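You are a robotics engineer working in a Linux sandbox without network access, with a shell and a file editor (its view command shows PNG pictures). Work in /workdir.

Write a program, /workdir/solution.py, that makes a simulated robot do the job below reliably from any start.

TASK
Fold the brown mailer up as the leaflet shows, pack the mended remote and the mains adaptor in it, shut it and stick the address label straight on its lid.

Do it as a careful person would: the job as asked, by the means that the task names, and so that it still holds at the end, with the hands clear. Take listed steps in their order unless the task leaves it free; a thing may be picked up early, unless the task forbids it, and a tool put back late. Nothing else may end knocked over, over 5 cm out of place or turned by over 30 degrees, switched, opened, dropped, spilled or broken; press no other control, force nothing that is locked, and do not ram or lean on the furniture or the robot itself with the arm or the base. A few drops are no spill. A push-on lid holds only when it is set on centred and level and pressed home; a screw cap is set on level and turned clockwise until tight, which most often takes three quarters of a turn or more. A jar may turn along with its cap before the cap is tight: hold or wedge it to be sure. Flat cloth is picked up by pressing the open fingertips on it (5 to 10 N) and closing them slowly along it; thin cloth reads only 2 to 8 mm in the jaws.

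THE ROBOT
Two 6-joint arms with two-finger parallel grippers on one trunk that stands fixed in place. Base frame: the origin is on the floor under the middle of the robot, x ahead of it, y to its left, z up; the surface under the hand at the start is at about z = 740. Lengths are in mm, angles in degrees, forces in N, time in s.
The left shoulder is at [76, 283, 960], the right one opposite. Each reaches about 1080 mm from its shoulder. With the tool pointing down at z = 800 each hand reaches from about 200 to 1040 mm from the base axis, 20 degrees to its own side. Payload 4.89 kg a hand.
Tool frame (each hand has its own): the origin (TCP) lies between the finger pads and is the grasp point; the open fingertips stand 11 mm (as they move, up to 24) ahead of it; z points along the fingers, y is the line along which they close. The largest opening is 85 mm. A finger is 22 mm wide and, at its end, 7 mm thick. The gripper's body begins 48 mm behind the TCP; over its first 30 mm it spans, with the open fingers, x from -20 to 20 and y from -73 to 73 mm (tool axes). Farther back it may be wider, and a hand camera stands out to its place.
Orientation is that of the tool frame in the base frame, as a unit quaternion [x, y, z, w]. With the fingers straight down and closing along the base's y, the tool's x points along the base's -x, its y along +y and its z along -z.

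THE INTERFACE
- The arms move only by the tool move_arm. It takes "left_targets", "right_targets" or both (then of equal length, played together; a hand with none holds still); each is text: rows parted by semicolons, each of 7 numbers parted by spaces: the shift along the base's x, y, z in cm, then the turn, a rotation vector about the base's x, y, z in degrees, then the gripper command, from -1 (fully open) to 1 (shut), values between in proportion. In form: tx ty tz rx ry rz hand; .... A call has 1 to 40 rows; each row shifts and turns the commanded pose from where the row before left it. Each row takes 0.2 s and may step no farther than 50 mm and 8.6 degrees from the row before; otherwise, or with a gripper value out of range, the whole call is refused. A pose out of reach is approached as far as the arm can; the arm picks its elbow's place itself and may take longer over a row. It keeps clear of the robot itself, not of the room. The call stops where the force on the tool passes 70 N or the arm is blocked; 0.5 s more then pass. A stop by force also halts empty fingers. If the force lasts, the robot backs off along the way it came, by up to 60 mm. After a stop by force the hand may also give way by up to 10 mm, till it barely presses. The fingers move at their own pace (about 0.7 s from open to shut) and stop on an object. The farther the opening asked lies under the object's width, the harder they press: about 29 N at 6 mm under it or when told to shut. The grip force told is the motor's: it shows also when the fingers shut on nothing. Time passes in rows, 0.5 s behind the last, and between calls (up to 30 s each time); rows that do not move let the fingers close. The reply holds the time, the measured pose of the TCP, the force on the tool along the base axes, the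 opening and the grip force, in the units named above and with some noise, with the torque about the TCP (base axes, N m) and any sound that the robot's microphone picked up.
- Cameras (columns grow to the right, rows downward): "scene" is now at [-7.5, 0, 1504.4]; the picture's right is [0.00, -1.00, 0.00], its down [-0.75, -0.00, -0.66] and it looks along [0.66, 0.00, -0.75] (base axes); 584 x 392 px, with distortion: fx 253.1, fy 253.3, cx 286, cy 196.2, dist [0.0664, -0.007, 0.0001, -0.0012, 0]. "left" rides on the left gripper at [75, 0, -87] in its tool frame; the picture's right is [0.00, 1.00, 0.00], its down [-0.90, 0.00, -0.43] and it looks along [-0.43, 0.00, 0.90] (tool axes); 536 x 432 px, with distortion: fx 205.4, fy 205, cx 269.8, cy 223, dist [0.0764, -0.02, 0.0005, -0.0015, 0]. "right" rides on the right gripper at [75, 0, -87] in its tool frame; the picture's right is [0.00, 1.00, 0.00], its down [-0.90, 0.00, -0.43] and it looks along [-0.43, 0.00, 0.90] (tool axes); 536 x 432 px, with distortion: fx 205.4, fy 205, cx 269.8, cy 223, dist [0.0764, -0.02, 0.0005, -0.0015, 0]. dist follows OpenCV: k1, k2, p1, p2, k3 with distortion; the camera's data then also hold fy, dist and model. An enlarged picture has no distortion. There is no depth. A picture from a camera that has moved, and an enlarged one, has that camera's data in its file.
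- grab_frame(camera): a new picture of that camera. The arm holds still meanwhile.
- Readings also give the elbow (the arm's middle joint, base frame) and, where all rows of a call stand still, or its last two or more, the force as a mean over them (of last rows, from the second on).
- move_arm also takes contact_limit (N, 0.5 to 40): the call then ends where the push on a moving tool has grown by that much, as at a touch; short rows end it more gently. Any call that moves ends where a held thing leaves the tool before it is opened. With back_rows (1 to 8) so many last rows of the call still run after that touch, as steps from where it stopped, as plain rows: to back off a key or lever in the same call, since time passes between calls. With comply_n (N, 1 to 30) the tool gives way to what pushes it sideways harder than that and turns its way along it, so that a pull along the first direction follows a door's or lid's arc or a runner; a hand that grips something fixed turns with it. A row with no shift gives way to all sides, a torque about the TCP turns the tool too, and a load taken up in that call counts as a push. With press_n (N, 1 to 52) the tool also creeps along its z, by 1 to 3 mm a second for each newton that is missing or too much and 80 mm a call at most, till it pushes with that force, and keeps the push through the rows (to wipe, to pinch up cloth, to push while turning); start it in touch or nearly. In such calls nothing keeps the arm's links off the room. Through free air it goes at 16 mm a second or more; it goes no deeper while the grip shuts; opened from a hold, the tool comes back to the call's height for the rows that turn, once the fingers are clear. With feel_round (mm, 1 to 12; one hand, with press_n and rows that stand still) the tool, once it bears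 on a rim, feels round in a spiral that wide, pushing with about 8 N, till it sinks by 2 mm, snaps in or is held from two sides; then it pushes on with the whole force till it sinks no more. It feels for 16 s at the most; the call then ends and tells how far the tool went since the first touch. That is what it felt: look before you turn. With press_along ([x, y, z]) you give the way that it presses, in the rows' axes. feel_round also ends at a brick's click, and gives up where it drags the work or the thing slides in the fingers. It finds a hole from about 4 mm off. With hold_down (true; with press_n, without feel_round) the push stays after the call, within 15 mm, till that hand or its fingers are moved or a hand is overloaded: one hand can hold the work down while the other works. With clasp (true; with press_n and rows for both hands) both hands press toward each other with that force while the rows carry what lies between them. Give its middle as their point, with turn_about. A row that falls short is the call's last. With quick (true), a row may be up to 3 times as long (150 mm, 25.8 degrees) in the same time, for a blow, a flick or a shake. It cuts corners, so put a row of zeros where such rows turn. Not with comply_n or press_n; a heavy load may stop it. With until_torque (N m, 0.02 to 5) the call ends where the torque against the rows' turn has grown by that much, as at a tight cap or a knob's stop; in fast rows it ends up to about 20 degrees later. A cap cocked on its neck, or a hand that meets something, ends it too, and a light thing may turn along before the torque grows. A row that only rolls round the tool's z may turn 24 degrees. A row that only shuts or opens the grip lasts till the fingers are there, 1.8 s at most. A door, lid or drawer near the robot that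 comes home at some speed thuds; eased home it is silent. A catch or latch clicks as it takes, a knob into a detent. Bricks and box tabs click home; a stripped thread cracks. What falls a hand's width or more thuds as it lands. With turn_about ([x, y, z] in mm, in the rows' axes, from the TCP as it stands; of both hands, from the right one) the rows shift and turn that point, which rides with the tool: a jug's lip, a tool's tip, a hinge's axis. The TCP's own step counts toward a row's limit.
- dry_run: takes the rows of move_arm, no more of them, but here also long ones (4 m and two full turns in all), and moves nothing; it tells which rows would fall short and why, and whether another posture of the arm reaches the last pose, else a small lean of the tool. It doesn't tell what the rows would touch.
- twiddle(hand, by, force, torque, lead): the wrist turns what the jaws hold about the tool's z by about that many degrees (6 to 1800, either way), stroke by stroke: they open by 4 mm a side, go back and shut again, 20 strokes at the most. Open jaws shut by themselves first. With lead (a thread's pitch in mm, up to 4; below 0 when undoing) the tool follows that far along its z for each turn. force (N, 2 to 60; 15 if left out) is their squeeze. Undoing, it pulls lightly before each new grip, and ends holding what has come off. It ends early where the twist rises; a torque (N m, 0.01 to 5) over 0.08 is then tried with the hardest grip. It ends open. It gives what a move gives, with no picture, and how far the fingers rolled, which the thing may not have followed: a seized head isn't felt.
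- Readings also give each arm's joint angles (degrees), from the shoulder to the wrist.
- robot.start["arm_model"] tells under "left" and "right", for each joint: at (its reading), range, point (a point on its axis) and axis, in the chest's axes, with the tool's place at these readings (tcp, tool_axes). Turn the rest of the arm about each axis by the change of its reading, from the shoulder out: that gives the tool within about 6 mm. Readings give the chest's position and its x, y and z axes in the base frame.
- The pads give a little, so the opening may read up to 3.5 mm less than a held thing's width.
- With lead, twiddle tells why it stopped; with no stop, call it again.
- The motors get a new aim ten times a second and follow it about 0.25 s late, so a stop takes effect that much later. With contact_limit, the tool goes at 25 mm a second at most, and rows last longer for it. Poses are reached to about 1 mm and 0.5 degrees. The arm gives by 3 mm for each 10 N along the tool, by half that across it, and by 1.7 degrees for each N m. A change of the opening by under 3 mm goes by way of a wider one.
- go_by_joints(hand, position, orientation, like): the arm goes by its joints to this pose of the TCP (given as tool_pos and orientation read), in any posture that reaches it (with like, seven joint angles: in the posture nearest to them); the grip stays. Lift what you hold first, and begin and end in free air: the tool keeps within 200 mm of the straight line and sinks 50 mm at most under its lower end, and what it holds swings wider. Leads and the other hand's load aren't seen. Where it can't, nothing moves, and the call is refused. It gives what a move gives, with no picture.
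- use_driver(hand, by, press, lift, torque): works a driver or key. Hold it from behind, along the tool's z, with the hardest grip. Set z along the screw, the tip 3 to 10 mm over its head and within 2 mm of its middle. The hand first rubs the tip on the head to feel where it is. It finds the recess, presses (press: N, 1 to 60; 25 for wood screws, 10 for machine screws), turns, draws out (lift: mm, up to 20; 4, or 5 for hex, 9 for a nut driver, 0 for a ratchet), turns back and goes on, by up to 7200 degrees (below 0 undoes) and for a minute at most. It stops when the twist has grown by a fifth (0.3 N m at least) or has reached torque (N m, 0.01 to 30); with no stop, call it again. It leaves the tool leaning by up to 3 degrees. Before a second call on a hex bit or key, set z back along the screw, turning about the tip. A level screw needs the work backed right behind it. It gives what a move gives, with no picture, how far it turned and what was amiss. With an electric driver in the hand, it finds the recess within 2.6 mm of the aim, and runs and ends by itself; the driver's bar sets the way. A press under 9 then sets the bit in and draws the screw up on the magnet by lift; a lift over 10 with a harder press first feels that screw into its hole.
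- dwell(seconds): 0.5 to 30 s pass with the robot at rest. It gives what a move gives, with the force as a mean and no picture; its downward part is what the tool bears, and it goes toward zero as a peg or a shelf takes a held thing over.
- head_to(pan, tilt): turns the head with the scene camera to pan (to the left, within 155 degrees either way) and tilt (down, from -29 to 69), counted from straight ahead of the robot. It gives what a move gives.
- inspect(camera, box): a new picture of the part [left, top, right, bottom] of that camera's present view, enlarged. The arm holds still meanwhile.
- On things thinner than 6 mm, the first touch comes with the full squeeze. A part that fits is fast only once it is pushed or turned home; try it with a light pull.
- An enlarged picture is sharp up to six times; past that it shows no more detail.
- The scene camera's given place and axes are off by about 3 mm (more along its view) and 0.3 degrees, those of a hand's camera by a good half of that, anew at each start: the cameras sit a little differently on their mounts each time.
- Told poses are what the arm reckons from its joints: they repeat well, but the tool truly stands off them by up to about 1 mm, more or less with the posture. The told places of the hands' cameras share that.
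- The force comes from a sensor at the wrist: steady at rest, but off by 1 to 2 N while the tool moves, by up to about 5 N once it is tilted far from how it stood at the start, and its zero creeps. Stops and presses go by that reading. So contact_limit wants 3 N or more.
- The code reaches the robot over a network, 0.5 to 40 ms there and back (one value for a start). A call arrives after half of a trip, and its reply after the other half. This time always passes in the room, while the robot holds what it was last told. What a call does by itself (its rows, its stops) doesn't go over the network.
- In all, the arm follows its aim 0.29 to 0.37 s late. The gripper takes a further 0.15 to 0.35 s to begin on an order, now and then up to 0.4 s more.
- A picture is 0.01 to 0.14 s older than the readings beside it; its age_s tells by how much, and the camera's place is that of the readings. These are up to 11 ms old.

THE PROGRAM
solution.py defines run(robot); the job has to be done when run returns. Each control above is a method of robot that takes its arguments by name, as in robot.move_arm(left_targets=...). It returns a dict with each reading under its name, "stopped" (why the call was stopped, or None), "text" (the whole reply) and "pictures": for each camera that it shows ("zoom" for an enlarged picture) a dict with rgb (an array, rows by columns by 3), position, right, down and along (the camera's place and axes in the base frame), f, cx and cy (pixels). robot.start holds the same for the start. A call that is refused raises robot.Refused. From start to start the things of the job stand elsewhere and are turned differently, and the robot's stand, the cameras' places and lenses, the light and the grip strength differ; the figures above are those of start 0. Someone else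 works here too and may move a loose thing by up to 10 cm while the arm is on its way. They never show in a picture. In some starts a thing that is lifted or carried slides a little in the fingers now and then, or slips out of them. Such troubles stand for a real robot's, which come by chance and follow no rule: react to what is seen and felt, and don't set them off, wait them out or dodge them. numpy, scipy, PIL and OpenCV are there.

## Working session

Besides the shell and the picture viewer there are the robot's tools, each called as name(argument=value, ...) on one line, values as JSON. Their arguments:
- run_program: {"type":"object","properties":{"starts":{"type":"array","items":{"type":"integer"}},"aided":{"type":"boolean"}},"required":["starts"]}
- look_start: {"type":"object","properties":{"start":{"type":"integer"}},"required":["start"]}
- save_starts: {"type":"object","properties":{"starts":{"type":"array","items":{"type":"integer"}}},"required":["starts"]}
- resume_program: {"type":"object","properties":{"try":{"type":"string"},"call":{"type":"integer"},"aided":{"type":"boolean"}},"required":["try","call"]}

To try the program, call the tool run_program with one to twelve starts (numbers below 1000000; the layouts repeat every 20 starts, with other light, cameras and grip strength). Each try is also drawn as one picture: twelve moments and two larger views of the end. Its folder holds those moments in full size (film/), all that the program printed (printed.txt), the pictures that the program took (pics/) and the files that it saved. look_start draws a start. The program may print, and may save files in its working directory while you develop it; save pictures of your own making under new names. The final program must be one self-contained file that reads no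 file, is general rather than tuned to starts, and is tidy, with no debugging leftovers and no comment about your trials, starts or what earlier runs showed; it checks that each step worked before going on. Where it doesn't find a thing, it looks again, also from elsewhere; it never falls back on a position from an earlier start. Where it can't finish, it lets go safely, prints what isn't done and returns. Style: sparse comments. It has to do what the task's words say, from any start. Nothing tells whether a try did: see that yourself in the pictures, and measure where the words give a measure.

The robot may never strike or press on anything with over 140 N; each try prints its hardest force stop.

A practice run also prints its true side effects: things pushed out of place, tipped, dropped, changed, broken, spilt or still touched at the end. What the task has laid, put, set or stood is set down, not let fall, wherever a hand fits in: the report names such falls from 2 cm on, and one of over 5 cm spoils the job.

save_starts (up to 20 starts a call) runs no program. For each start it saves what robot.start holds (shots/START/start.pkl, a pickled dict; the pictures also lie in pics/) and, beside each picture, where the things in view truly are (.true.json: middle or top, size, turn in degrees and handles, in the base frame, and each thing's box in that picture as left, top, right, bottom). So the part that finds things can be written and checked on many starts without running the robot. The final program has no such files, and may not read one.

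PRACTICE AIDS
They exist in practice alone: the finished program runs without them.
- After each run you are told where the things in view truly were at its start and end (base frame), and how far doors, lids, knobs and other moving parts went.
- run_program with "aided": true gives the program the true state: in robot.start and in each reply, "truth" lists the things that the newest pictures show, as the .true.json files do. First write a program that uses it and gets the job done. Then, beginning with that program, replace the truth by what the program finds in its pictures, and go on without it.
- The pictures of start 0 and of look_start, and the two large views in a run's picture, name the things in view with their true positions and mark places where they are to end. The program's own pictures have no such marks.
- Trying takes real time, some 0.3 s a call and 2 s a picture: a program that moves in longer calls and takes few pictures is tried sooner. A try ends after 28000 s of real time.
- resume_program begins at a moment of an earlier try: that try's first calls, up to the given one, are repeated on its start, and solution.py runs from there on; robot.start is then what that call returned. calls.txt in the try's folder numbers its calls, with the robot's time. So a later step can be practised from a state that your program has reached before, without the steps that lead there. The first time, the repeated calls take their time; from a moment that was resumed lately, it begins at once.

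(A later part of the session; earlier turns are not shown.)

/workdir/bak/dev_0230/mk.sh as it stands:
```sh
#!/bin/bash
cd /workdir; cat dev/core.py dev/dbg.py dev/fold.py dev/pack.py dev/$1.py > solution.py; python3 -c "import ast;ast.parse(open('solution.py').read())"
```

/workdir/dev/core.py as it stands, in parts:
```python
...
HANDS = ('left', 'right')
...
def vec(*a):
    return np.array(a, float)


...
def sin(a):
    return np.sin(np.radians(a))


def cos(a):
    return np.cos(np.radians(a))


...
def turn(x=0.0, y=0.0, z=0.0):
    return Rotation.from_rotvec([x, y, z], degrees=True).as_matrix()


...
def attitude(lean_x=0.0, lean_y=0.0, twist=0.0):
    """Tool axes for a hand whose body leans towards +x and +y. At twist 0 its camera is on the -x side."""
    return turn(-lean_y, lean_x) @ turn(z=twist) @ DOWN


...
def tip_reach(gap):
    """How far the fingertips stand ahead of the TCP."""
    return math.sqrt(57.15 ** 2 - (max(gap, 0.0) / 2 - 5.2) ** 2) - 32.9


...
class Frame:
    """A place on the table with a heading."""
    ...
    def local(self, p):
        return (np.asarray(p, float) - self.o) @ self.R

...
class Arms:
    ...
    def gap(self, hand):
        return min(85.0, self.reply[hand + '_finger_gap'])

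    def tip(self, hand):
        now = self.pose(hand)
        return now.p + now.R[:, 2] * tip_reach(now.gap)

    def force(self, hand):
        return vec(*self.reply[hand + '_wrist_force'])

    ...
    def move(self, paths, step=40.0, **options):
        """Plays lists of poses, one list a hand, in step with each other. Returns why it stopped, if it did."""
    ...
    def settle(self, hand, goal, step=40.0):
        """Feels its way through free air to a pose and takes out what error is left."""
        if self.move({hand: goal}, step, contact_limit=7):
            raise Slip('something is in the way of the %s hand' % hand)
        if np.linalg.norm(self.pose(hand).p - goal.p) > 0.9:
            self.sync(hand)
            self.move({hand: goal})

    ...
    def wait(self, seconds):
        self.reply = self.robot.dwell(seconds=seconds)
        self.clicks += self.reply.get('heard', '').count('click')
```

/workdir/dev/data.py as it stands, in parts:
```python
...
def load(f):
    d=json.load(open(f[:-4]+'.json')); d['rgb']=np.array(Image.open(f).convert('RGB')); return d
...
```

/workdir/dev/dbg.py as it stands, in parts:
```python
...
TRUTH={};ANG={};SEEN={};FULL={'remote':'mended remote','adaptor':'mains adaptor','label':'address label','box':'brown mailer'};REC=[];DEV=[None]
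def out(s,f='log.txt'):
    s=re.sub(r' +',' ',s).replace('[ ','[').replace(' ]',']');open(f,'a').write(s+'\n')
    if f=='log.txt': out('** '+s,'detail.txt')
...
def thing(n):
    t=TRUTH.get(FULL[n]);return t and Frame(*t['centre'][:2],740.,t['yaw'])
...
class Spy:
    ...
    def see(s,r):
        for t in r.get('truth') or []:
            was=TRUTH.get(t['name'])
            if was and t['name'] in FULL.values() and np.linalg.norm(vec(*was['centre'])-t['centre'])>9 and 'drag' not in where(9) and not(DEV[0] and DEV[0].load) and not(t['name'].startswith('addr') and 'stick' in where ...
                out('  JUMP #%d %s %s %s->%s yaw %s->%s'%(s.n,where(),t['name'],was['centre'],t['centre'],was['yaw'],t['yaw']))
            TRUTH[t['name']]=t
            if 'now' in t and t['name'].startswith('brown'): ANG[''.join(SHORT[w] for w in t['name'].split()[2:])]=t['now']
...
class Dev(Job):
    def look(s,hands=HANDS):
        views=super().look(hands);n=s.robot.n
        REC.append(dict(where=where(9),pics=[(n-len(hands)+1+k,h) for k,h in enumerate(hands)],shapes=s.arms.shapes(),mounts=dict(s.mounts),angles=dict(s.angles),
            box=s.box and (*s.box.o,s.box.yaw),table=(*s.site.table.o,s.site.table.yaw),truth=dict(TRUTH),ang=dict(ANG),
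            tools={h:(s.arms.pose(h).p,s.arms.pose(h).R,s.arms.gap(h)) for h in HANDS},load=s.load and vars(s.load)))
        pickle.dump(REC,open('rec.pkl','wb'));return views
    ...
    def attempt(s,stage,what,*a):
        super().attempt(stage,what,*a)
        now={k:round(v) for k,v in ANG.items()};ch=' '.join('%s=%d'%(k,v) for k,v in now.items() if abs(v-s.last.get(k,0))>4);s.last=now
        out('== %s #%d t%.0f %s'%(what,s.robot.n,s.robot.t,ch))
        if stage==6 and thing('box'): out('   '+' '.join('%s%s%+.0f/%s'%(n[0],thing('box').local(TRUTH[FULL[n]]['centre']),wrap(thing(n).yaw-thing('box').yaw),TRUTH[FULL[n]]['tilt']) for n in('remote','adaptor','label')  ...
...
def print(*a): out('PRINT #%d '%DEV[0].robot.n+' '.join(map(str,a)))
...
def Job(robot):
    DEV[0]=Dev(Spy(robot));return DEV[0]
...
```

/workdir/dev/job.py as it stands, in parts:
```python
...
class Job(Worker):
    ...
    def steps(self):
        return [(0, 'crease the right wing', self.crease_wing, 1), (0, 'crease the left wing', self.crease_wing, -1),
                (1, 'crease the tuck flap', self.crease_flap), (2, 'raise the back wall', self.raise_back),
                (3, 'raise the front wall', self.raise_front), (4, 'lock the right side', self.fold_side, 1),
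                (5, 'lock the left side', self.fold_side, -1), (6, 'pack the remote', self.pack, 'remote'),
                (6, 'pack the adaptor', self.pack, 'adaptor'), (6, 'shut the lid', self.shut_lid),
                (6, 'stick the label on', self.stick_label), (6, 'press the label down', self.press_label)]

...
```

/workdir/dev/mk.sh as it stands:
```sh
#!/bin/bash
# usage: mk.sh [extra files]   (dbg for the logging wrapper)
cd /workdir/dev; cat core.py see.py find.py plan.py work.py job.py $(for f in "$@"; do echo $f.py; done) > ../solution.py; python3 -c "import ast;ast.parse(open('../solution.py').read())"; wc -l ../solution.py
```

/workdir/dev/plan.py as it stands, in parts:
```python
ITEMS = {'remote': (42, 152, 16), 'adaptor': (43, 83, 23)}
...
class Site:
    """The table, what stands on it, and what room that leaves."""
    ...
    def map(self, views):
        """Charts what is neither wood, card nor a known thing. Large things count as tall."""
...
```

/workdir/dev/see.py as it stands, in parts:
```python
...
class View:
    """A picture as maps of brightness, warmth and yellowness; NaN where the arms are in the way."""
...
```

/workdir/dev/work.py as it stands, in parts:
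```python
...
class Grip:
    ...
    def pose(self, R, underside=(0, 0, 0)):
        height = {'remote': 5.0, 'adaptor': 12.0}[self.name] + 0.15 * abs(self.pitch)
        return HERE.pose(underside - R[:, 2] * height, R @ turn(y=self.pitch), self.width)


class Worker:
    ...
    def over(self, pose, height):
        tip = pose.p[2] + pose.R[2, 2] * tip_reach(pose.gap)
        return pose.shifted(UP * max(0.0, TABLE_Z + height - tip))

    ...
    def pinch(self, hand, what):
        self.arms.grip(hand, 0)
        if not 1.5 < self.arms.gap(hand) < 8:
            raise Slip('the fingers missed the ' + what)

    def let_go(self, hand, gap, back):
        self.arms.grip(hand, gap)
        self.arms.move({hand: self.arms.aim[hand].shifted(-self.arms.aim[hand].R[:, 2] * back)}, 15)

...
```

```bash
cd /workdir/runs; ls | tail -8; grep -n "raise_back" 049_start0/detail.txt | cut -c1-220 | head -40; echo; grep -n "raise_back" 049_start7/detail.txt | cut -c1-220 | head -36
```

```text
048_start17
048_start19
048_start3
048_start7
048_start9
049_start0
049_start3
049_start7
172:#175 t295 raise_back/travel l[-26.3 -15.1 89.7] F[-2 0 -1] g0.0 r[89.3 185.8 90.2] F[0 -1 0] g39.6 box[1.1 0.6]+0.2 
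173:#176 t296 raise_back/fix box[1.1 0.6]+0.2 
174:raise_back/fix #178 t296 [1.1 0.6]+0.2>[0.7 -0.]-0.2 0.96/189
175:#179 t298 raise_back/settle r[88.9 185.4 105.4] F[0 0 0] g39.6 box[0.7 -0.]-0.2 
176:#180 t299 raise_back/settle r[89.8 185.6 105.2] F[0 0 0] g39.6 box[0.7 -0.]-0.2 
177:#181 t302 raise_back/hold/settle l[-26.2 -15.2 15.8] F[-3 1 0] g0.0 box[0.7 -0.]-0.2 
178:#182 t303 raise_back/hold l[-26.2 -15.3 7.6] F[-2 1 3] g0.0 box[0.7 -0.]-0.2 
179:#183 t304 raise_back/hold/bear l[-25.9 -15.1 7.] F[-5 -2 16] g0.0 box[0.7 -0.]-0.2 
180:#184 t305 raise_back/hold/bear l[-25.9 -15.3 6.9] F[-4 -3 30] g0.0 box[0.7 -0.]-0.2 
181:#185 t306 raise_back/hold/push l[-25.9 -15.3 6.8] F[-3 -4 35] g0.0 box[0.7 -0.]-0.2 
182:#186 t308 raise_back/fix l[-26.2 -15.3 6.8] F[-3 -4 35] g0.0 box[0.3 -0.1]-0.2 
183:raise_back/fix #187 t308 [0.3 -0.1]-0.2>[-0.5 -0.8]+0.0 0.97/58
184:#188 t313 raise_back/settle l[-27. -16. 6.8] F[-4 -5 35] g0.0 r[89. 185.7 6.9] F[0 0 0] g39.6 box[-0.5 -0.8]+0.0 
185:#189 t314 raise_back/pinch/grip l[-27.1 -16. 6.8] F[-4 -4 34] g0.0 r[89.4 185.4 4.9] F[1 -2 0] g3.2 box[-0.5 -0.8]+0.0 RLidw=90 
186:#190 t318 raise_back l[-27. -15.9 6.8] F[-4 -4 34] g0.0 r[89.5 162.1 54.3] F[1 6 2] g2.8 box[-0.5 -0.8]+0.0 Lid=45 bW=3 
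187:#191 t320 raise_back l[-27. -15.9 6.8] F[-4 -4 35] g0.0 r[90. 185.2 6.8] F[4 2 -1] g2.8 box[-0.5 -0.8]+0.0 Lid=-1 bW=1 
188:#192 t325 raise_back l[-27. -15.8 6.8] F[-3 -4 34] g0.0 r[89.5 130. 106.4] F[3 5 -1] g2.8 box[-0.5 -0.8]+0.0 Lid=6 bW=51 
189:#193 t326 raise_back l[-27. -15.7 6.8] F[-4 -4 34] g0.0 r[89.8 166.2 68.] F[1 3 -1] g2.8 box[-0.5 -0.8]+0.0 Lid=-13 bW=36 
190:#194 t328 raise_back l[-26.9 -15.9 6.8] F[-4 -5 35] g0.0 r[90.1 169.6 52.2] F[3 11 2] g2.8 box[-0.5 -0.8]+0.0 Lid=-34 bW=39 
191:#195 t330 raise_back l[-26.9 -16. 6.8] F[-4 -5 36] g0.0 r[90.1 156.6 64.3] F[2 11 3] g2.8 box[-0.5 -0.8]-1.0 Lid=-50 bW=54 
192:#196 t332 raise_back l[-26.9 -16. 6.8] F[-3 -4 34] g0.0 r[89.8 119.9 91.1] F[4 7 7] g2.8 box[-0.5 -0.8]-1.0 Lid=-66 bW=85 
193:#197 t334 raise_back l[-26.9 -16. 6.8] F[-3 -4 34] g0.0 r[89.3 78. 97.3] F[3 1 10] g3.2 box[-0.5 -0.8]-1.0 Lid=-84 bW=117 
194:#198 t336 raise_back l[-26.9 -16. 6.8] F[-3 -4 34] g0.0 r[89.2 53.3 91.6] F[5 -1 11] g2.8 box[-0.5 -0.8]-1.0 LbE=-3 Lid=-94 RbE=-3 bW=136 
195:#199 t337 raise_back l[-26.9 -16. 6.8] F[-3 -4 34] g0.0 r[88.9 40. 85.4] F[6 1 16] g2.8 box[-0.5 -0.8]-1.0 LbE=-30 Lid=-100 RbE=-30 bW=148 
196:#200 t345 raise_back l[-26.9 -15.9 6.8] F[-3 -4 34] g0.0 box[-0.5 -0.8]-1.0 LbE=-45 Lid=-103 RbE=-45 bW=151 
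197:#201 t347 raise_back l[-26.9 -15.9 6.8] F[-3 -5 34] g0.0 r[89.7 112.2 97.7] F[5 -1 1] g3.2 box[-0.5 -0.8]-1.0 LbE=-23 Lid=-64 RbE=-23 bW=90 
198:#202 t350 raise_back/let_go/grip l[-26.9 -15.8 6.8] F[-3 -3 34] g0.0 r[89.9 110.9 99.2] F[1 0 -1] g40.0 box[-0.5 -0.8]-1.0 bW=80 
199:#203 t351 raise_back/let_go l[-26.9 -15.8 6.8] F[-4 -4 35] g0.0 r[89.1 86.2 152.8] F[1 0 -1] g40.0 box[-0.5 -0.8]-1.0 
202:#206 t356 raise_back/overview/travel l[-130.4 37.6 299.7] F[-1 0 0] g0.0 r[129.5 42.1 300.1] F[0 0 0] g0.0 box[-0.6 -1.1]-1.0 
203:#207 t357 raise_back/overview box[-0.6 -1.1]-1.0 
204:raise_back/overview #209 t357 [-0.6 -1.1]-1.0>[0.9 0.5]-0.8 0.97/359

154:#158 t281 raise_back/travel l[-25.3 -15.8 90.2] F[0 0 1] g0.0 r[89.4 185.8 89.8] F[0 1 1] g40.0 box[-0.2 0.5]-0.3 
155:#159 t282 raise_back/fix box[-0.2 0.5]-0.3 
156:raise_back/fix #161 t282 [-0.2 0.5]-0.3>[-0.6 0.3]-0.5 0.97/186
157:#162 t283 raise_back/settle r[88.5 185.6 104.3] F[0 0 -1] g40.0 box[-0.6 0.3]-0.5 
158:#163 t284 raise_back/settle r[89.8 186. 105.3] F[0 0 0] g40.0 box[-0.6 0.3]-0.5 
159:#164 t288 raise_back/hold/settle l[-25.7 -15.7 16.1] F[0 0 2] g0.0 box[-0.6 0.3]-0.5 
160:#165 t289 raise_back/hold l[-25.7 -15.9 7.8] F[0 1 5] g0.0 box[-0.6 0.3]-0.5 
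161:#166 t290 raise_back/hold/bear l[-25.6 -15.9 7.2] F[-3 -1 21] g0.0 box[-0.6 0.3]-0.5 
162:#167 t291 raise_back/hold/bear l[-25.7 -15.9 7.1] F[-1 0 30] g0.0 box[-0.6 0.3]-0.5 
163:#168 t292 raise_back/hold/push l[-25.7 -16. 7.1] F[-2 0 35] g0.0 box[-0.6 0.3]-0.5 
164:#169 t293 raise_back/fix l[-25.7 -15.9 7.1] F[-2 0 35] g0.0 box[-0.6 0.4]-0.5 
165:raise_back/fix #170 t293 [-0.6 0.4]-0.5>[-0.5 -0.4]-0.4 0.95/60
166:#171 t299 raise_back/settle l[-25.6 -16.7 7.1] F[-1 0 35] g0.0 r[89.9 186.4 6.6] F[0 1 0] g40.0 box[-0.5 -0.4]-0.4 
167:#172 t300 raise_back/settle l[-25.6 -16.7 7.1] F[-2 0 34] g0.0 r[89.7 185.7 7.] F[0 0 0] g40.0 box[-0.5 -0.4]-0.4 
168:#173 t302 raise_back/pinch/grip l[-25.6 -16.7 7.1] F[-2 0 34] g0.0 r[89.5 185.5 5.6] F[0 0 0] g2.7 box[-0.5 -0.4]-0.4 RLidw=90 
169:#174 t304 raise_back l[-25.4 -16.7 7.] F[-2 0 34] g0.0 r[90.1 163.4 54.6] F[-3 9 6] g2.7 box[0.4 -0.8]-0.4 Lid=41 bW=5 
170:#175 t308 raise_back l[-25.6 -16.8 7.1] F[-2 0 35] g0.0 r[90. 185.5 7.1] F[2 -2 0] g2.7 box[-0.5 -0.4]-0.4 Lid=-4 bW=2 
171:#176 t312 raise_back l[-25.5 -16.6 7.1] F[-1 1 35] g0.0 r[89.3 128.7 107.8] F[-4 2 -4] g2.7 box[-0.5 -0.4]-0.4 Lid=3 bW=52 
172:#177 t314 raise_back l[-25.5 -16.7 7.] F[-1 -1 35] g0.0 r[90. 166. 69.] F[-2 0 -2] g2.7 box[0.4 -0.8]-0.4 Lid=-8 bW=33 
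173:#178 t315 raise_back l[-25.4 -16.9 7.] F[-1 -1 35] g0.0 r[90.5 171.1 55.9] F[2 10 3] g2.7 box[0.4 -0.8]-0.4 Lid=-19 
174:#179 t317 raise_back l[-25.5 -17.7 7.] F[-2 -2 35] g0.0 r[91.7 159.7 69.9] F[5 16 6] g3.2 box[0. -1.7]-0.4 Lid=-21 bW=41 
175:#180 t319 raise_back l[-25.8 -18.1 7.] F[-3 -3 36] g0.0 r[91.7 126.1 100.8] F[4 18 21] g3.2 box[-0.4 -2.6]-1.4 Lid=-14 bW=58 
176:#181 t321 raise_back l[-25.6 -18. 7.] F[-2 -3 35] g0.0 r[91.3 82.3 102.] F[2 7 14] g2.7 box[-0.4 -2.6]-1.4 Lid=38 bW=52 
177:#182 t323 raise_back l[-25.6 -18. 7.] F[-2 -3 35] g0.0 r[90.8 57.5 94.9] F[1 8 14] g2.7 box[-0.4 -2.6]-1.4 Lid=56 T=32 bW=58 
178:#183 t324 raise_back l[-25.6 -18.1 7.] F[-1 -3 35] g0.0 r[90.7 42.6 86.6] F[-1 7 15] g2.7 box[-0.4 -2.6]-1.4 Lid=66 T=18 bW=63 
179:#184 t332 raise_back l[-25.6 -18.1 7.] F[-2 -3 35] g0.0 box[0.5 -3.]-1.4 
180:#185 t335 raise_back l[-25.9 -16.6 7.4] F[-2 0 35] g0.0 r[88.3 110.6 94.7] F[-4 -6 -5] g3.2 box[-0.9 -1.3]-0.4 Lid=30 T=40 bW=41 
181:#186 t337 raise_back/let_go/grip l[-25.9 -16.5 7.4] F[-2 1 34] g0.0 r[88.4 109.6 96.7] F[-1 1 1] g40.0 box[-0.9 -1.3]-0.4 bW=28 
182:#187 t338 raise_back/let_go l[-25.9 -16.5 7.4] F[-2 2 34] g0.0 r[89.8 87. 152.3] F[-1 1 1] g40.0 box[-0.9 -1.3]-0.4 
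185:#190 t344 raise_back/overview/travel l[-120.5 -6.1 299.9] F[0 0 0] g0.0 r[121.1 86.6 300.4] F[0 0 0] g0.0 box[-0.6 -1.4]-0.4 
186:#191 t345 raise_back/overview box[-0.6 -1.4]-0.4 
187:raise_back/overview #193 t345 [-0.6 -1.4]-0.4>[0.3 0.3]-0.5 0.95/358
```

```bash
cd /workdir/runs; grep -n "peel_label" 049_start0/detail.txt | cut -c1-260 | head -20; sed -n 470,484p 049_start0/calls.txt | cut -c1-300
```

```text
463:#470 t899 stick_label/peel_label/travel l[-335.4 -176.5 319.8] F[0 1 0] g0.0 r[382.5 73.6 187.7] F[0 1 -1] g0.0 box[-0.7 -1.3]+0.4 lab[384.5 91.4 75.]-8/0 z[814.0, 816.0] 
464:#471 t900 stick_label/peel_label box[-0.7 -1.3]+0.4 lab[384.5 91.4 75.]-8/0 z[814.0, 816.0] 
465:#473 t905 stick_label/peel_label/travel r[344.1 43.4 128.5] F[3 0 -1] g22.1 box[-0.7 -1.3]+0.4 lab[384.5 91.4 75.]-8/0 z[814.0, 816.0] 
466:#474 t908 stick_label/peel_label/settle r[344.3 43.3 74.] F[2 0 -1] g22.1 box[-0.7 -1.3]+0.4 lab[384.5 91.4 75.]-8/0 z[814.0, 816.0] 
467:#475 t909 stick_label/peel_label/settle r[343.3 44.1 73.9] F[3 0 -1] g22.1 box[-0.7 -1.3]+0.4 lab[384.5 91.4 75.]-8/0 z[814.0, 816.0] 
468:#476 t911 stick_label/peel_label/settle r[346.4 68.4 77.1] F[3 -1 -1] g22.1 box[-0.7 -1.3]+0.4 lab[384.5 91.4 75.]-8/0 z[814.0, 816.0] 
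469:#477 t912 stick_label/peel_label/settle r[346.7 65.7 85.9] F[3 0 -1] g22.1 box[-0.7 -1.3]+0.4 lab[384.5 91.4 78.]-8/0 z[814.0, 822.0] 
470:#478 t913 stick_label/peel_label/settle r[346.7 64.6 86.6] F[3 0 -2] g22.1 box[-0.7 -1.3]+0.4 lab[384.5 91.4 78.]-8/0 z[814.0, 823.0] 
471:#479 t914 stick_label/peel_label/grip r[346.4 65. 86.8] F[3 1 -1] g0.5 box[-0.7 -1.3]+0.4 lab[384.5 91.4 84.]-8/0 z[814.0, 833.0] 
472:#480 t919 stick_label/peel_label r[348.7 80.5 95.4] F[1 0 0] g0.5 box[-0.7 -1.3]+0.4 lab[387.5 91.6 90.]-8/0 z[814.0, 846.0] 
473:#481 t921 stick_label/peel_label r[348.7 80.5 95.4] F[1 0 -1] g0.5 box[-0.7 -1.3]+0.4 lab[387.5 91.6 90.]-8/0 z[814.0, 846.0] STOP row 3 (right hand): the force on the tool changed by as muc 
474:** !STOP #481 stick_label/peel_label stopped in row 3 (right hand): the force on the tool changed by as much as was asked; the commanded pose now l
475:#482 t921 stick_label/peel_label r[348.7 80.9 95.4] F[3 -2 -1] g0.5 box[-0.7 -1.3]+0.4 lab[387.5 91.6 90.]-8/0 z[814.0, 846.0] 
483:#489 t931 stick_label/peel_label/travel l[-336.8 -172.7 320.5] F[0 1 0] g0.0 r[380.6 71. 189.6] F[0 1 -1] g0.0 box[-0. -1.3]-0.1 lab[385.9 88.3 75.]-8/0 z[814.0, 816.0] 
484:#490 t932 stick_label/peel_label box[-0. -1.3]-0.1 lab[385.9 88.3 75.]-8/0 z[814.0, 816.0] 
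485:#492 t936 stick_label/peel_label/travel r[344.5 43.4 130.2] F[3 -1 -2] g22.1 box[-0. -1.3]-0.1 lab[385.9 88.3 75.]-8/0 z[814.0, 816.0] 
486:#493 t940 stick_label/peel_label/settle r[344.5 43.2 74.6] F[3 0 -1] g22.1 box[-0. -1.3]-0.1 lab[385.9 88.3 75.]-8/0 z[814.0, 816.0] 
487:#494 t940 stick_label/peel_label/settle r[344.4 42.2 74.6] F[3 0 -1] g22.1 box[-0. -1.3]-0.1 lab[385.9 88.3 75.]-8/0 z[814.0, 816.0] 
488:#495 t942 stick_label/peel_label/settle r[347.9 65.1 77.6] F[3 0 -1] g22.1 box[-0. -1.3]-0.1 lab[385.9 88.3 75.]-8/0 z[814.0, 816.0] 
489:#496 t943 stick_label/peel_label/settle r[348. 63. 86.7] F[3 0 -1] g22.1 box[-0. -1.3]-0.1 lab[385.9 88.3 79.]-8/0 z[814.0, 823.0] 
470 899.3 s move_arm
471 900.3 s dwell
472 900.3 s grab_frame
473 905.4 s move_arm
474 908.4 s move_arm
475 909.3 s move_arm
476 910.9 s move_arm
477 911.9 s move_arm
478 912.7 s move_arm
479 914.2 s move_arm
480 919.4 s move_arm
481 920.6 s move_arm
482 921.4 s move_arm
483 922.7 s move_arm
484 923.9 s move_arm
```

```bash
cd /workdir/runs; ls 049_start7; python3 - <<'E'
import pickle
R=pickle.load(open('049_start7/rec.pkl','rb'))
for r in R:
    print(r['where'],r['pics'],[round(float(x),1) for x in r['box']] if r['box'] else None)
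    if r['pics'][0][0]>175: break
print(R[5]['table'],R[5]['mounts'])
print(list(R[5]['truth'].keys()))
E
cat ../dev/fake.py; cat ../dev/data.py
```

```text
calls.txt
detail.txt
film
film.png
log.txt
pics
printed.txt
rec.pkl
solution.py
survey/survey [(4, 'left'), (5, 'right')] None
survey/survey [(8, 'left'), (9, 'right')] None
make_room/park/park/pick [(12, 'left')] [525.2, 71.4, 740.0, 286.8]
make_room/park/park/pick [(16, 'left')] [525.2, 71.4, 740.0, 286.8]
make_room/drag/drag/fix [(30, 'left'), (31, 'right')] [525.2, 71.4, 740.0, 286.8]
make_room/drag/drag/overview [(45, 'left'), (46, 'right')] [519.9, 57.9, 740.0, 295.5]
make_room/drag/drag/fix [(49, 'left'), (50, 'right')] [523.4, 61.3, 740.0, 292.9]
make_room/drag/drag/overview [(62, 'left'), (63, 'right')] [519.9, 57.9, 740.0, 295.5]
crease_wing/fix [(66, 'left'), (67, 'right')] [521.7, 59.4, 740.0, 294.3]
crease_wing/fix [(76, 'right')] [522.9, 59.3, 740.0, 294.4]
crease_wing/overview [(95, 'left'), (96, 'right')] [523.4, 59.9, 740.0, 294.2]
crease_wing/fix [(99, 'left'), (100, 'right')] [521.9, 59.1, 740.0, 294.3]
crease_wing/fix [(109, 'left')] [522.8, 59.5, 740.0, 294.3]
crease_wing/overview [(125, 'left'), (126, 'right')] [524.6, 59.2, 740.0, 294.5]
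crease_flap/fix [(129, 'left'), (130, 'right')] [522.2, 59.1, 740.0, 294.3]
crease_flap/fix [(139, 'left')] [523.7, 59.2, 740.0, 294.3]
crease_flap/overview [(156, 'left'), (157, 'right')] [524.3, 59.1, 740.0, 294.3]
raise_back/fix [(160, 'left'), (161, 'right')] [523.6, 59.6, 740.0, 294.3]
raise_back/fix [(170, 'right')] [523.8, 59.3, 740.0, 294.5]
raise_back/overview [(192, 'left'), (193, 'right')] [524.6, 60.1, 740.0, 294.4]
(np.float64(204.04558346451785), np.float64(192.99579314881652), np.float64(740.0), np.float64(-44.5)) {'left': array([ 0.62765702,  0.85957185,  0.5830605 ,  0.08393423, -0.0463468 ,
        0.06948509]), 'right': array([ 0.63127846,  1.3482301 , -0.56033324, -0.01524879,  0.30378706,
       -0.03816689])}
['brown mailer', 'mended remote', 'brown mailer inside', 'mains adaptor', 'address label', 'brown mailer right inner wall', 'brown mailer right wall top', 'brown mailer right outer wall', 'brown mailer right front ear', 'brown mailer right back ear', 'brown mailer left lid wing', 'brown mailer left back ear', 'brown mailer front wall', 'brown mailer back wall', 'brown mailer right lid wing', 'label feeder', 'brown mailer left inner wall', 'brown mailer left wall top', 'brown mailer left outer wall', 'brown mailer left front ear', 'brown mailer lid', 'brown mailer tuck flap']
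from data import *
import re,time,traceback
src=''.join(open('/workdir/dev/%s.py'%n).read() for n in('core','see','find','plan','work','job'))
src=re.sub(r"raise Slip\(.*","pass",src).replace('GIVE = 0.25','GIVE = 0.0').replace("self.load = None\n            self.seek","return\n            self.seek")
exec(src)
np.set_printoptions(precision=0,suppress=True,linewidth=200)
T=pickle.load(open('/workdir/dev/tables.pkl','rb'))
def fr(t): return Frame(*t['centre'][:2],740,t['yaw'])
class Fake:
    Refused=KeyboardInterrupt
    def __init__(s,n):
        st=start(n);s.P={h:Pose(st[h+'_tool_pos'],Rotation.from_quat(st[h+'_orientation']).as_matrix(),85) for h in HANDS};s.rec=[];s.stage='';s.start=s.rep();s.t=0
    def rep(s):
        r={'stopped':None,'text':''}
        for h,p in s.P.items():
            r.update({h+'_tool_pos':p.p.copy(),h+'_orientation':Rotation.from_matrix(p.R).as_quat(),h+'_finger_gap':p.gap,h+'_wrist_force':[0,0,0],h+'_ft_torque':[0,0,0]})
        return r
    def move_arm(s,**k):
        rows={h:[list(map(float,r.split())) for r in k[h+'_targets'].split(';')] for h in HANDS if h+'_targets' in k}
        assert len({len(r) for r in rows.values()})==1
        f=sys._getframe();names=[]
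        while f: names.append(f.f_code.co_name);f=f.f_back
        tag='/'.join([n for n in names[::-1] if n not in('<module>','attempt','go','move','_play','move_arm','confirm','look_over','begin')][-3:])
        for i in range(len(next(iter(rows.values())))):
            for h in rows:
                r=rows[h][i];p=s.P[h];assert np.linalg.norm(r[:3])<=5 and np.linalg.norm(r[3:6])<=8.6,(r,tag)
                s.P[h]=Pose(p.p+np.array(r[:3])*10,turn(*r[3:6])@p.R,(1-r[6])*42.5)
            s.t+=max(.2,np.linalg.norm(r[:3])*.4*('contact_limit' in k));s.rec.append((tag,dict(s.P)))
        s.t+=.5
        return s.rep()
    def dwell(s,seconds): s.t+=seconds;return s.rep()
class OK:
    def __init__(s,views,frame,*a,**k): s.frame=frame
    def share(s): return 1.
Fit=OK
def go(n):
    f=Fake(n);job=Job(f);job.look=lambda hands=0:[]
    tr=truth(n);site=job.site=Site(Frame(*T[n]));table=site.table
    job.rise(HANDS,320);job.look_over(table.at((410,215,0)),420,380);job.look_over(table.at((390,215,0)),260,380,(0,180))
    site.label=fr(tr['address label']);site.items={'remote':fr(tr['mended remote']),'adaptor':fr(tr['mains adaptor'])};job.box=fr(tr['brown mailer'])
    p=f'/workdir/runs/048_start{n}/survey.pkl'
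    if glob.glob(p):
        D=pickle.load(open(p,'rb'));site.map([View(D[c],D['shapes'],c) for c in HANDS])
    else:
        m=site.chart.fill([site.table.at(rectangle(420,200)+(765,460,0))]);site.tall=site.clutter=site.chart.distance(m)
    ev=[]
    for name in ('drag','park'):
        def w(*a,g=getattr(job,name),name=name): ev.append(name[0]+str(k));return g(*a)
        setattr(job,name,w)
    try:
        for k,step in enumerate(job.steps()): job.attempt(*step)
    except Trouble as e: print(n,'TROUBLE',step[1],e,f.rec[-1][0])
    S={h:stack([P[h] for _,P in f.rec]) for h in HANDS};bad={}
    for h in HANDS: S[h].gap=30
    (a,l),(b,r)=(site.room(h,S[h],False) for h in HANDS);sp=np.minimum(spacing(a[:,15:],b),spacing(a,b[:,15:]))
    for k,(tag,_) in enumerate(f.rec):
        for key,v in (('L',l[k]),('R',r[k]),('S',sp[k])):
            if v<3: bad[tag+':'+key]=min(bad.get(tag+':'+key,99),int(v))
    print(n,'t%d'%f.t,' '.join(ev),bad,flush=True)
    return job,f
if __name__=='__main__':
    for n in map(int,sys.argv[1:]): go(n)
import json,glob,pickle,sys,numpy as np
from PIL import Image
sys.path.insert(0,'/workdir/dev')
def truth(s):
    T={}
    for f in glob.glob(f'/workdir/shots/{s}/pics/*.true.json'):
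        t=json.load(open(f))
        for x in (t if isinstance(t,list) else t.get('things',t)): T[x['name']]=x
    return T
def start(s): return pickle.load(open(f'/workdir/shots/{s}/start.pkl','rb'))
def load(f):
    d=json.load(open(f[:-4]+'.json')); d['rgb']=np.array(Image.open(f).convert('RGB')); return d
def grid(ims,cols,f='/workdir/pics/m.jpg'):
    ims=[np.dstack([i]*3) if i.ndim==2 else i for i in ims]
    h=max(i.shape[0] for i in ims);w=max(i.shape[1] for i in ims);o=np.zeros((h*((len(ims)-1)//cols+1),w*cols,3),'u1')
    for k,i in enumerate(ims): o[k//cols*h:k//cols*h+i.shape[0],k%cols*w:k%cols*w+i.shape[1]]=np.clip(i,0,255)
    Image.fromarray(o).save(f,quality=88)
```

```bash
cd /workdir/dev; cat > res.py <<'E'

import json,glob
from PIL import Image
def pic(d,n,h):
    f='%s/pics/%03d_%s'%(d,n,h);p=json.load(open(f+'.json'));p['rgb']=np.array(Image.open(f+'.png').convert('RGB'));return p
def restore(robot,chain,holder=None):
    """chain: [(run folder, last call)], oldest first"""
    job=Job(robot);recs=[]
    for d,call in chain:
        d='/workdir/runs/'+d;recs+=[(d,r) for r in pickle.load(open(d+'/rec.pkl','rb')) if r['pics'][-1][0]<=call]
    job.robot.n=call;r=recs[-1][1]
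    job.site=site=Site(Frame(*r['table']));job.mounts=r['mounts'];job.angles=dict(r['angles'])
    TRUTH.update(recs[1][1]['truth']);site.label=thing('label');site.items={n:thing(n) for n in ITEMS}
    site.map([View(pic(d,n,h),q['shapes'],h,job.mounts[h]) for d,q in recs[:2] for n,h in q['pics']])
    TRUTH.update(r['truth']);ANG.update(r['ang']);job.box=thing('box');job.robot.see(robot.start)
    site.items={n:thing(n) for n in ITEMS if np.linalg.norm(thing(n).o-job.box.o)>70}
    for h in HANDS:
        if job.arms.gap(h)<5: job.arms.aim[h].gap=0
    if holder: job.holder=holder,job.arms.tip(holder)
    return job
def go_on(job,first):
    for step in job.steps()[first:]: job.attempt(*step)
def run(robot):
    try: test(robot)
    except Exception: out(traceback.format_exc()[-900:])
E
cat > x.py <<'E'

def test(robot):
    job=restore(robot,[('049_start7',170)],'left');arms=job.arms;box=job.box
    D=28
    def on_wing(wall, lid, gap=0.0):
        joint = vec(89.3, 59 + 65 * cos(wall), 1.5 + 65 * sin(wall))
        return box.pose(joint + turn(x=lid) @ vec(0, D, 4 + tip_reach(0) - tip_reach(gap)), attitude(0, -lid, 90), gap)
    arms.settle('right', job.over(on_wing(0, 0, 40),70), 10)
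    arms.settle('right', on_wing(0, 0, 40), 10)
    arms.wait(1)
    tq=lambda: vec(*arms.reply['right_ft_torque'])
    F0,T0=arms.force('right'),tq()
    job.pinch('right','wing')
    out('grip %s'%arms.reply['right_grip_force'])
    def show(x):
        arms.wait(0.5);b=thing('box');job.look(['right']) if 0 else 0
        F=-(arms.force('right')-F0)@box.R;T=-(tq()-T0)@box.R;p=box.local(arms.pose('right').p)
        a=ANG['bW'];about=lambda q:(T+np.cross(p-q,F)/1000)[0]
        out('%s bW%.0f Lid%.0f F%s pad%.2f lid%.2f wall%.2f'%(x,a,ANG['Lid'],F,about(p+box.R.T@arms.pose('right').R[:,2]*5),about(vec(0,59+65*cos(a),1.5+65*sin(a))),about(vec(0,59,1.5))))
    turns=vec((0,0),(0,15),(0,50),(0,25),(0,10),(0,0),(8,0),(14,0),(20,0),(26,0),(32,0),(40,0),(50,0),(60,0),(75,5),(90,15),(120,30))
    for a,b in zip(turns,turns[1:]):
        arms.move({'right':[on_wing(*x) for x in np.linspace(a,b,4)[1:]]},10);show(b)
E
./mk.sh dbg res x
```

```text
1552 ../solution.py
```

resume_program(try="049_start7", call=170, aided=true)

```text
start 7: the program ran to its end; ended at 293 s after 0 calls; force stops 0; side effects: px mailer is still touched; picture: runs/050_start7/film.png
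truly, at the start (base frame, mm): brown mailer middle [525.0, 72.0, 741.0], turned -73.0 degrees; mended remote middle [320.0, 217.0, 748.0], turned -74.0 degrees; brown mailer inside top [529.0, 73.0, 743.0], turned -73.0 degrees; mains adaptor middle [587.0, 349.0, 751.0], turned -79.0 degrees; address label middle [752.0, -268.0, 815.0], turned -44.0 degrees; brown mailer right inner wall middle [584.0, -124.0, 741.0], turned to 0.0 degrees (shut 90.0, open 0.0); brown mailer right wall top middle [574.0, -91.0, 741.0], turned to 0.0 degrees (shut 90.0, open 0.0); brown mailer right outer wall middle [563.0, -56.0, 741.0], turned to -0.0 degrees (shut 90.0, open 0.0); brown mailer right front ear middle [474.0, -73.0, 741.0], turned to -0.0 degrees (shut 90.0, open 0.0); brown mailer right back ear middle [647.0, -21.0, 741.0], turned to 0.0 degrees (shut 90.0, open 0.0); brown mailer left lid wing middle [667.0, 233.0, 741.0], turned to 0.0 degrees (shut 90.0, open 0.0); brown mailer left back ear middle [576.0, 216.0, 741.0], turned to 0.0 degrees (shut 90.0, open 0.0); brown mailer front wall middle [438.0, 45.0, 741.0], turned to 0.0 degrees (shut 90.0, open 0.0); brown mailer back wall middle [613.0, 98.0, 741.0], turned to -0.0 degrees (shut 90.0, open 0.0); brown mailer right lid wing middle [732.0, 15.0, 741.0], turned to 0.0 degrees (shut 90.0, open 0.0); label feeder middle [778.0, -241.0, 777.0], turned -44.0 degrees
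truly, at the end (base frame, mm): brown mailer middle [524.0, 60.0, 741.0], turned -66.0 degrees; brown mailer inside top [527.0, 61.0, 743.0], turned -66.0 degrees; mains adaptor middle [587.0, 349.0, 751.0], turned -79.0 degrees; brown mailer front wall middle [441.0, 22.0, 741.0], turned to 0.0 degrees (shut 90.0, open 0.0); brown mailer right lid wing middle [726.0, 55.0, 766.0], turned to 94.7 degrees (shut 90.0, open 0.0); brown mailer left outer wall middle [469.0, 181.0, 741.0], turned to 0.0 degrees (shut 90.0, open 0.0); brown mailer left front ear middle [391.0, 135.0, 742.0], turned to 0.0 degrees (shut 90.0, open 0.0); brown mailer back wall middle [607.0, 97.0, 741.0], turned to -0.0 degrees (shut 90.0, open 0.0); brown mailer left wall top middle [454.0, 214.0, 742.0], turned to 0.7 degrees (shut 90.0, open 0.0); brown mailer left back ear middle [555.0, 210.0, 742.0], turned to 0.2 degrees (shut 90.0, open 0.0); brown mailer tuck flap middle [758.0, 165.0, 765.0], turned to 52.3 degrees (shut 90.0, open 0.0); brown mailer lid middle [689.0, 134.0, 742.0], turned to 0.0 degrees (shut 90.0, open 0.0); brown mailer right back ear middle [657.0, -16.0, 742.0], turned to 0.2 degrees (shut 90.0, open 0.0); brown mailer right outer wall middle [579.0, -62.0, 741.0], turned to 0.0 degrees (shut 90.0, open 0.0); brown mailer right front ear middle [492.0, -90.0, 742.0], turned to 0.0 degrees (shut 90.0, open 0.0); brown mailer left inner wall middle [440.0, 246.0, 742.0], turned to -0.0 degrees (shut 90.0, open 0.0)
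truly, parts that move: brown mailer right inner wall turns from 90 (shut) to 0 (open) degrees: 0 at the start, 0 to 0 on the way, -0 at the end; brown mailer right wall top turns from 90 (shut) to 0 (open) degrees: 0 at the start, 0 to 0.5 on the way, 0.4 at the end; brown mailer right outer wall turns from 90 (shut) to 0 (open) degrees: -0 at the start, -0 to -0 on the way, 0 at the end; brown mailer right front ear turns from 90 (shut) to 0 (open) degrees: -0 at the start, -0 to -0 on the way, 0 at the end; brown mailer right back ear turns from 90 (shut) to 0 (open) degrees: 0 at the start, 0 to 0.2 on the way, 0.2 at the end; brown mailer left lid wing turns from 90 (shut) to 0 (open) degrees: 0 at the start, 0 to 160.8 on the way, 94.7 at the end; brown mailer left back ear turns from 90 (shut) to 0 (open) degrees: 0 at the start, 0 to 0.2 on the way, 0.2 at the end; brown mailer front wall turns from 90 (shut) to 0 (open) degrees: 0 at the start, 0 to 0.1 on the way, 0 at the end
```

```bash
cd /workdir/runs; cat $(ls -d 05* | tail -1)/log.txt | cut -c1-200 | head -40
```

```text
Traceback (most recent call last):
 File "solution.py", line 1529, in run
 try: test(robot)
 ~~~~^^^^^^^
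 File "solution.py", line 1533, in test
 job=restore(robot,[('049_start7',170)],'left');arms=job.arms;box=job.box
 File "solution.py", line 1519, in restore
 site.map([View(pic(d,n,h),q['shapes'],h,job.mounts[h]) for d,q in recs[:2] for n,h in q['pics']])
 ~~~^^^^^^^
 File "solution.py", line 1510, in pic
 f='%s/pics/%03d_%s'%(d,n,h);p=json.load(open(f+'.json'));p['rgb']=np.array(Image.open(f+'.png').convert('RGB'));return p
 ~~~~^^^^^^^^^^^
FileNotFoundError: [Errno 2] No such file or directory: '/workdir/runs/049_start7/pics/004_left.json'
```

```bash
cd /workdir/runs; ls 049_start7/pics | head -12; ls 049_start7/pics | wc -l; ls 049_start0/pics | wc -l;  ls 050_start7; head -12 049_start7/calls.txt
```

```text
000_left.json
000_left.png
000_right.json
000_right.png
000_scene.json
000_scene.png
005_left.json
005_left.png
006_right.json
006_right.png
009_left.json
009_left.png
124
166
calls.txt
detail.txt
film
film.png
log.txt
pics
printed.txt
solution.py
1 2.3 s move_arm
2 4.4 s move_arm
3 5.5 s dwell
4 5.5 s grab_frame
5 5.6 s grab_frame
6 8.6 s move_arm
7 9.6 s dwell
8 9.6 s grab_frame
9 9.7 s grab_frame
10 31.4 s move_arm
11 32.5 s dwell
12 32.5 s grab_frame
```

```bash
cd /workdir/dev; sed -i "s/(d,n,h);p=json/(d,n+1,h);p=json/" res.py; ./mk.sh dbg res x
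```

```text
1552 ../solution.py
```

resume_program(try="049_start7", call=170, aided=true)

```text
start 7: the program ran to its end; ended at 344 s after 37 calls; force stops 0; side effects: px mailer is still touched; px mailer lid is still touched; px mailer right dust is still touched; picture: runs/051_start7/film.png
truly, at the start (base frame, mm): brown mailer middle [525.0, 72.0, 741.0], turned -73.0 degrees; mended remote middle [320.0, 217.0, 748.0], turned -74.0 degrees; brown mailer inside top [529.0, 73.0, 743.0], turned -73.0 degrees; mains adaptor middle [587.0, 349.0, 751.0], turned -79.0 degrees; address label middle [752.0, -268.0, 815.0], turned -44.0 degrees; brown mailer right inner wall middle [584.0, -124.0, 741.0], turned to 0.0 degrees (shut 90.0, open 0.0); brown mailer right wall top middle [574.0, -91.0, 741.0], turned to 0.0 degrees (shut 90.0, open 0.0); brown mailer right outer wall middle [563.0, -56.0, 741.0], turned to -0.0 degrees (shut 90.0, open 0.0); brown mailer right front ear middle [474.0, -73.0, 741.0], turned to -0.0 degrees (shut 90.0, open 0.0); brown mailer right back ear middle [647.0, -21.0, 741.0], turned to 0.0 degrees (shut 90.0, open 0.0); brown mailer left lid wing middle [667.0, 233.0, 741.0], turned to 0.0 degrees (shut 90.0, open 0.0); brown mailer left back ear middle [576.0, 216.0, 741.0], turned to 0.0 degrees (shut 90.0, open 0.0); brown mailer front wall middle [438.0, 45.0, 741.0], turned to 0.0 degrees (shut 90.0, open 0.0); brown mailer back wall middle [613.0, 98.0, 741.0], turned to -0.0 degrees (shut 90.0, open 0.0); brown mailer right lid wing middle [732.0, 15.0, 741.0], turned to 0.0 degrees (shut 90.0, open 0.0); label feeder middle [778.0, -241.0, 777.0], turned -44.0 degrees
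truly, at the end (base frame, mm): brown mailer middle [523.0, 59.0, 741.0], turned -66.0 degrees; mended remote middle [594.0, 462.0, 748.0], turned 91.0 degrees; brown mailer inside top [526.0, 61.0, 743.0], turned -66.0 degrees; mains adaptor middle [587.0, 349.0, 751.0], turned -79.0 degrees; address label middle [752.0, -268.0, 815.0], turned -44.0 degrees; brown mailer right lid wing middle [611.0, 0.0, 862.0], turned to 90.2 degrees (shut 90.0, open 0.0); brown mailer front wall middle [439.0, 22.0, 742.0], turned to 0.1 degrees (shut 90.0, open 0.0); brown mailer back wall middle [567.0, 78.0, 772.0], turned to 109.5 degrees (shut 90.0, open 0.0); brown mailer right back ear middle [617.0, -35.0, 771.0], turned to 0.2 degrees (shut 90.0, open 0.0); brown mailer lid middle [591.0, 89.0, 846.0], turned to -60.6 degrees (shut 90.0, open 0.0); brown mailer left outer wall middle [469.0, 181.0, 742.0], turned to 0.0 degrees (shut 90.0, open 0.0); brown mailer left front ear middle [390.0, 136.0, 742.0], turned to 0.0 degrees (shut 90.0, open 0.0); brown mailer left back ear middle [517.0, 192.0, 771.0], turned to 0.2 degrees (shut 90.0, open 0.0); brown mailer right outer wall middle [577.0, -63.0, 741.0], turned to 0.0 degrees (shut 90.0, open 0.0); brown mailer tuck flap middle [621.0, 102.0, 918.0], turned to 52.3 degrees (shut 90.0, open 0.0); brown mailer right wall top middle [591.0, -96.0, 742.0], turned to 0.4 degrees (shut 90.0, open 0.0)
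truly, parts that move: brown mailer right inner wall turns from 90 (shut) to 0 (open) degrees: 0 at the start, 0 to 0 on the way, 0 at the end; brown mailer right wall top turns from 90 (shut) to 0 (open) degrees: 0 at the start, 0 to 0.4 on the way, 0.4 at the end; brown mailer right outer wall turns from 90 (shut) to 0 (open) degrees: -0 at the start, -0 to -0 on the way, 0 at the end; brown mailer right front ear turns from 90 (shut) to 0 (open) degrees: -0 at the start, -0 to -0 on the way, 0 at the end; brown mailer right back ear turns from 90 (shut) to 0 (open) degrees: 0 at the start, 0 to 0.2 on the way, 0.2 at the end; brown mailer left lid wing turns from 90 (shut) to 0 (open) degrees: 0 at the start, 0 to 94.7 on the way, 94.7 at the end; brown mailer left back ear turns from 90 (shut) to 0 (open) degrees: 0 at the start, 0 to 0.2 on the way, 0.2 at the end; brown mailer front wall turns from 90 (shut) to 0 (open) degrees: 0 at the start, 0 to 0.1 on the way, 0.1 at the end
```

```bash
cd /workdir/runs; cat $(ls -d 05* | tail -1)/log.txt | cut -c1-200 | head -40
```

```text
grip 18.9
[0. 15.] bW2 Lid13 F[0.4 -1.7 -3.2] pad0.21 lid0.19 wall-0.01
[0. 50.] bW2 Lid45 F[0.3 -5.6 -6.] pad0.37 lid0.55 wall0.17
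[0. 25.] bW1 Lid21 F[-1.5 -4.7 -2.1] pad-0.08 lid0.03 wall-0.10
[0. 10.] bW1 Lid7 F[-2.4 -1.8 1.1] pad-0.17 lid-0.10 wall-0.03
[0. 0.] bW0 Lid-1 F[-2.9 1.7 -0.5] pad-0.40 lid-0.45 wall-0.48
[8. 0.] bW6 Lid-6 F[-3.6 -0.6 3.1] pad-0.24 lid-0.15 wall0.06
[14. 0.] bW11 Lid-11 F[-4. -2.1 4.4] pad-0.37 lid-0.20 wall0.10
[20. 0.] bW17 Lid-17 F[-2. -2.8 5.1] pad-0.35 lid-0.15 wall0.22
[26. 0.] bW22 Lid-20 F[-3.4 -4.5 4.4] pad-0.41 lid-0.19 wall0.18
[32. 0.] bW27 Lid-22 F[-3. -5.6 3.6] pad-0.39 lid-0.16 wall0.21
[40. 0.] bW32 Lid-23 F[-3.5 -7.1 2.9] pad-0.45 lid-0.19 wall0.22
[50. 0.] bW40 Lid-24 F[-4.1 -8.7 1.4] pad-0.46 lid-0.16 wall0.27
[60. 0.] bW48 Lid-29 F[-4.1 -10.4 -2.3] pad-0.52 lid-0.24 wall0.17
[75. 5.] bW64 Lid-40 F[-3.8 -10.3 -7.] pad-0.47 lid-0.25 wall0.15
[90. 15.] bW78 Lid-44 F[-3.9 -9.2 -12.6] pad-0.32 lid-0.13 wall0.29
[120. 30.] bW110 Lid-61 F[-4.5 2.5 -24.8] pad0.03 lid-0.10 wall0.28
```

```bash
cd /workdir/dev; cat > x.py <<'E'

def test(robot):
    job=restore(robot,[('049_start7',170)],'left');arms=job.arms;box=job.box
    D=55
    def on_wing(wall, lid, more=0, gap=0.0):
        joint = vec(89.3, 59 + 65 * cos(wall), 1.5 + 65 * sin(wall))
        return box.pose(joint + turn(x=lid) @ vec(0, D, 23+tip_reach(0) - tip_reach(gap)), attitude(0, more-lid, 90), gap, z=-18)
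    arms.settle('right', job.over(on_wing(0, 0, 0,40),70), 10)
    arms.settle('right', on_wing(0, 0, 0,40), 10)
    arms.wait(1)
    tq=lambda: vec(*arms.reply['right_ft_torque'])
    F0,T0=arms.force('right'),tq()
    job.pinch('right','wing')
    def show(x):
        arms.wait(4 if x[0] in(58,155) else 0.5);b=thing('box')
        F=-(arms.force('right')-F0)@box.R;T=-(tq()-T0)@box.R;p=box.local(arms.pose('right').p)
        a=ANG['bW'];about=lambda q:(T+np.cross(p-q,F)/1000)[0]
        out('%s bW%.0f Lid%.0f F%s pad%.2f lid%.2f wall%.2f'%(x,a,ANG['Lid'],F,about(p+box.R.T@arms.pose('right').R[:,2]*5),about(vec(0,59+65*cos(a),1.5+65*sin(a))),about(vec(0,59,1.5))))
    turns=vec((0,0,0),(30,30,0),(58,58,0),(30,24,0),(16,4,2),(14,-4,4),(24,-10,6),(36,-13,6),(48,-10,6),(60,-5,6),(90,15,6),(120,30,4),(140,40,2),(155,47,0),(90,25,0))
    for a,b in zip(turns,turns[1:]):
        arms.move({'right':[on_wing(*x) for x in np.linspace(a,b,5)[1:]]},10);show(b)
    job.let_go('right',40,60);show((0,0))
E
./mk.sh dbg res x
```

```text
1552 ../solution.py
```

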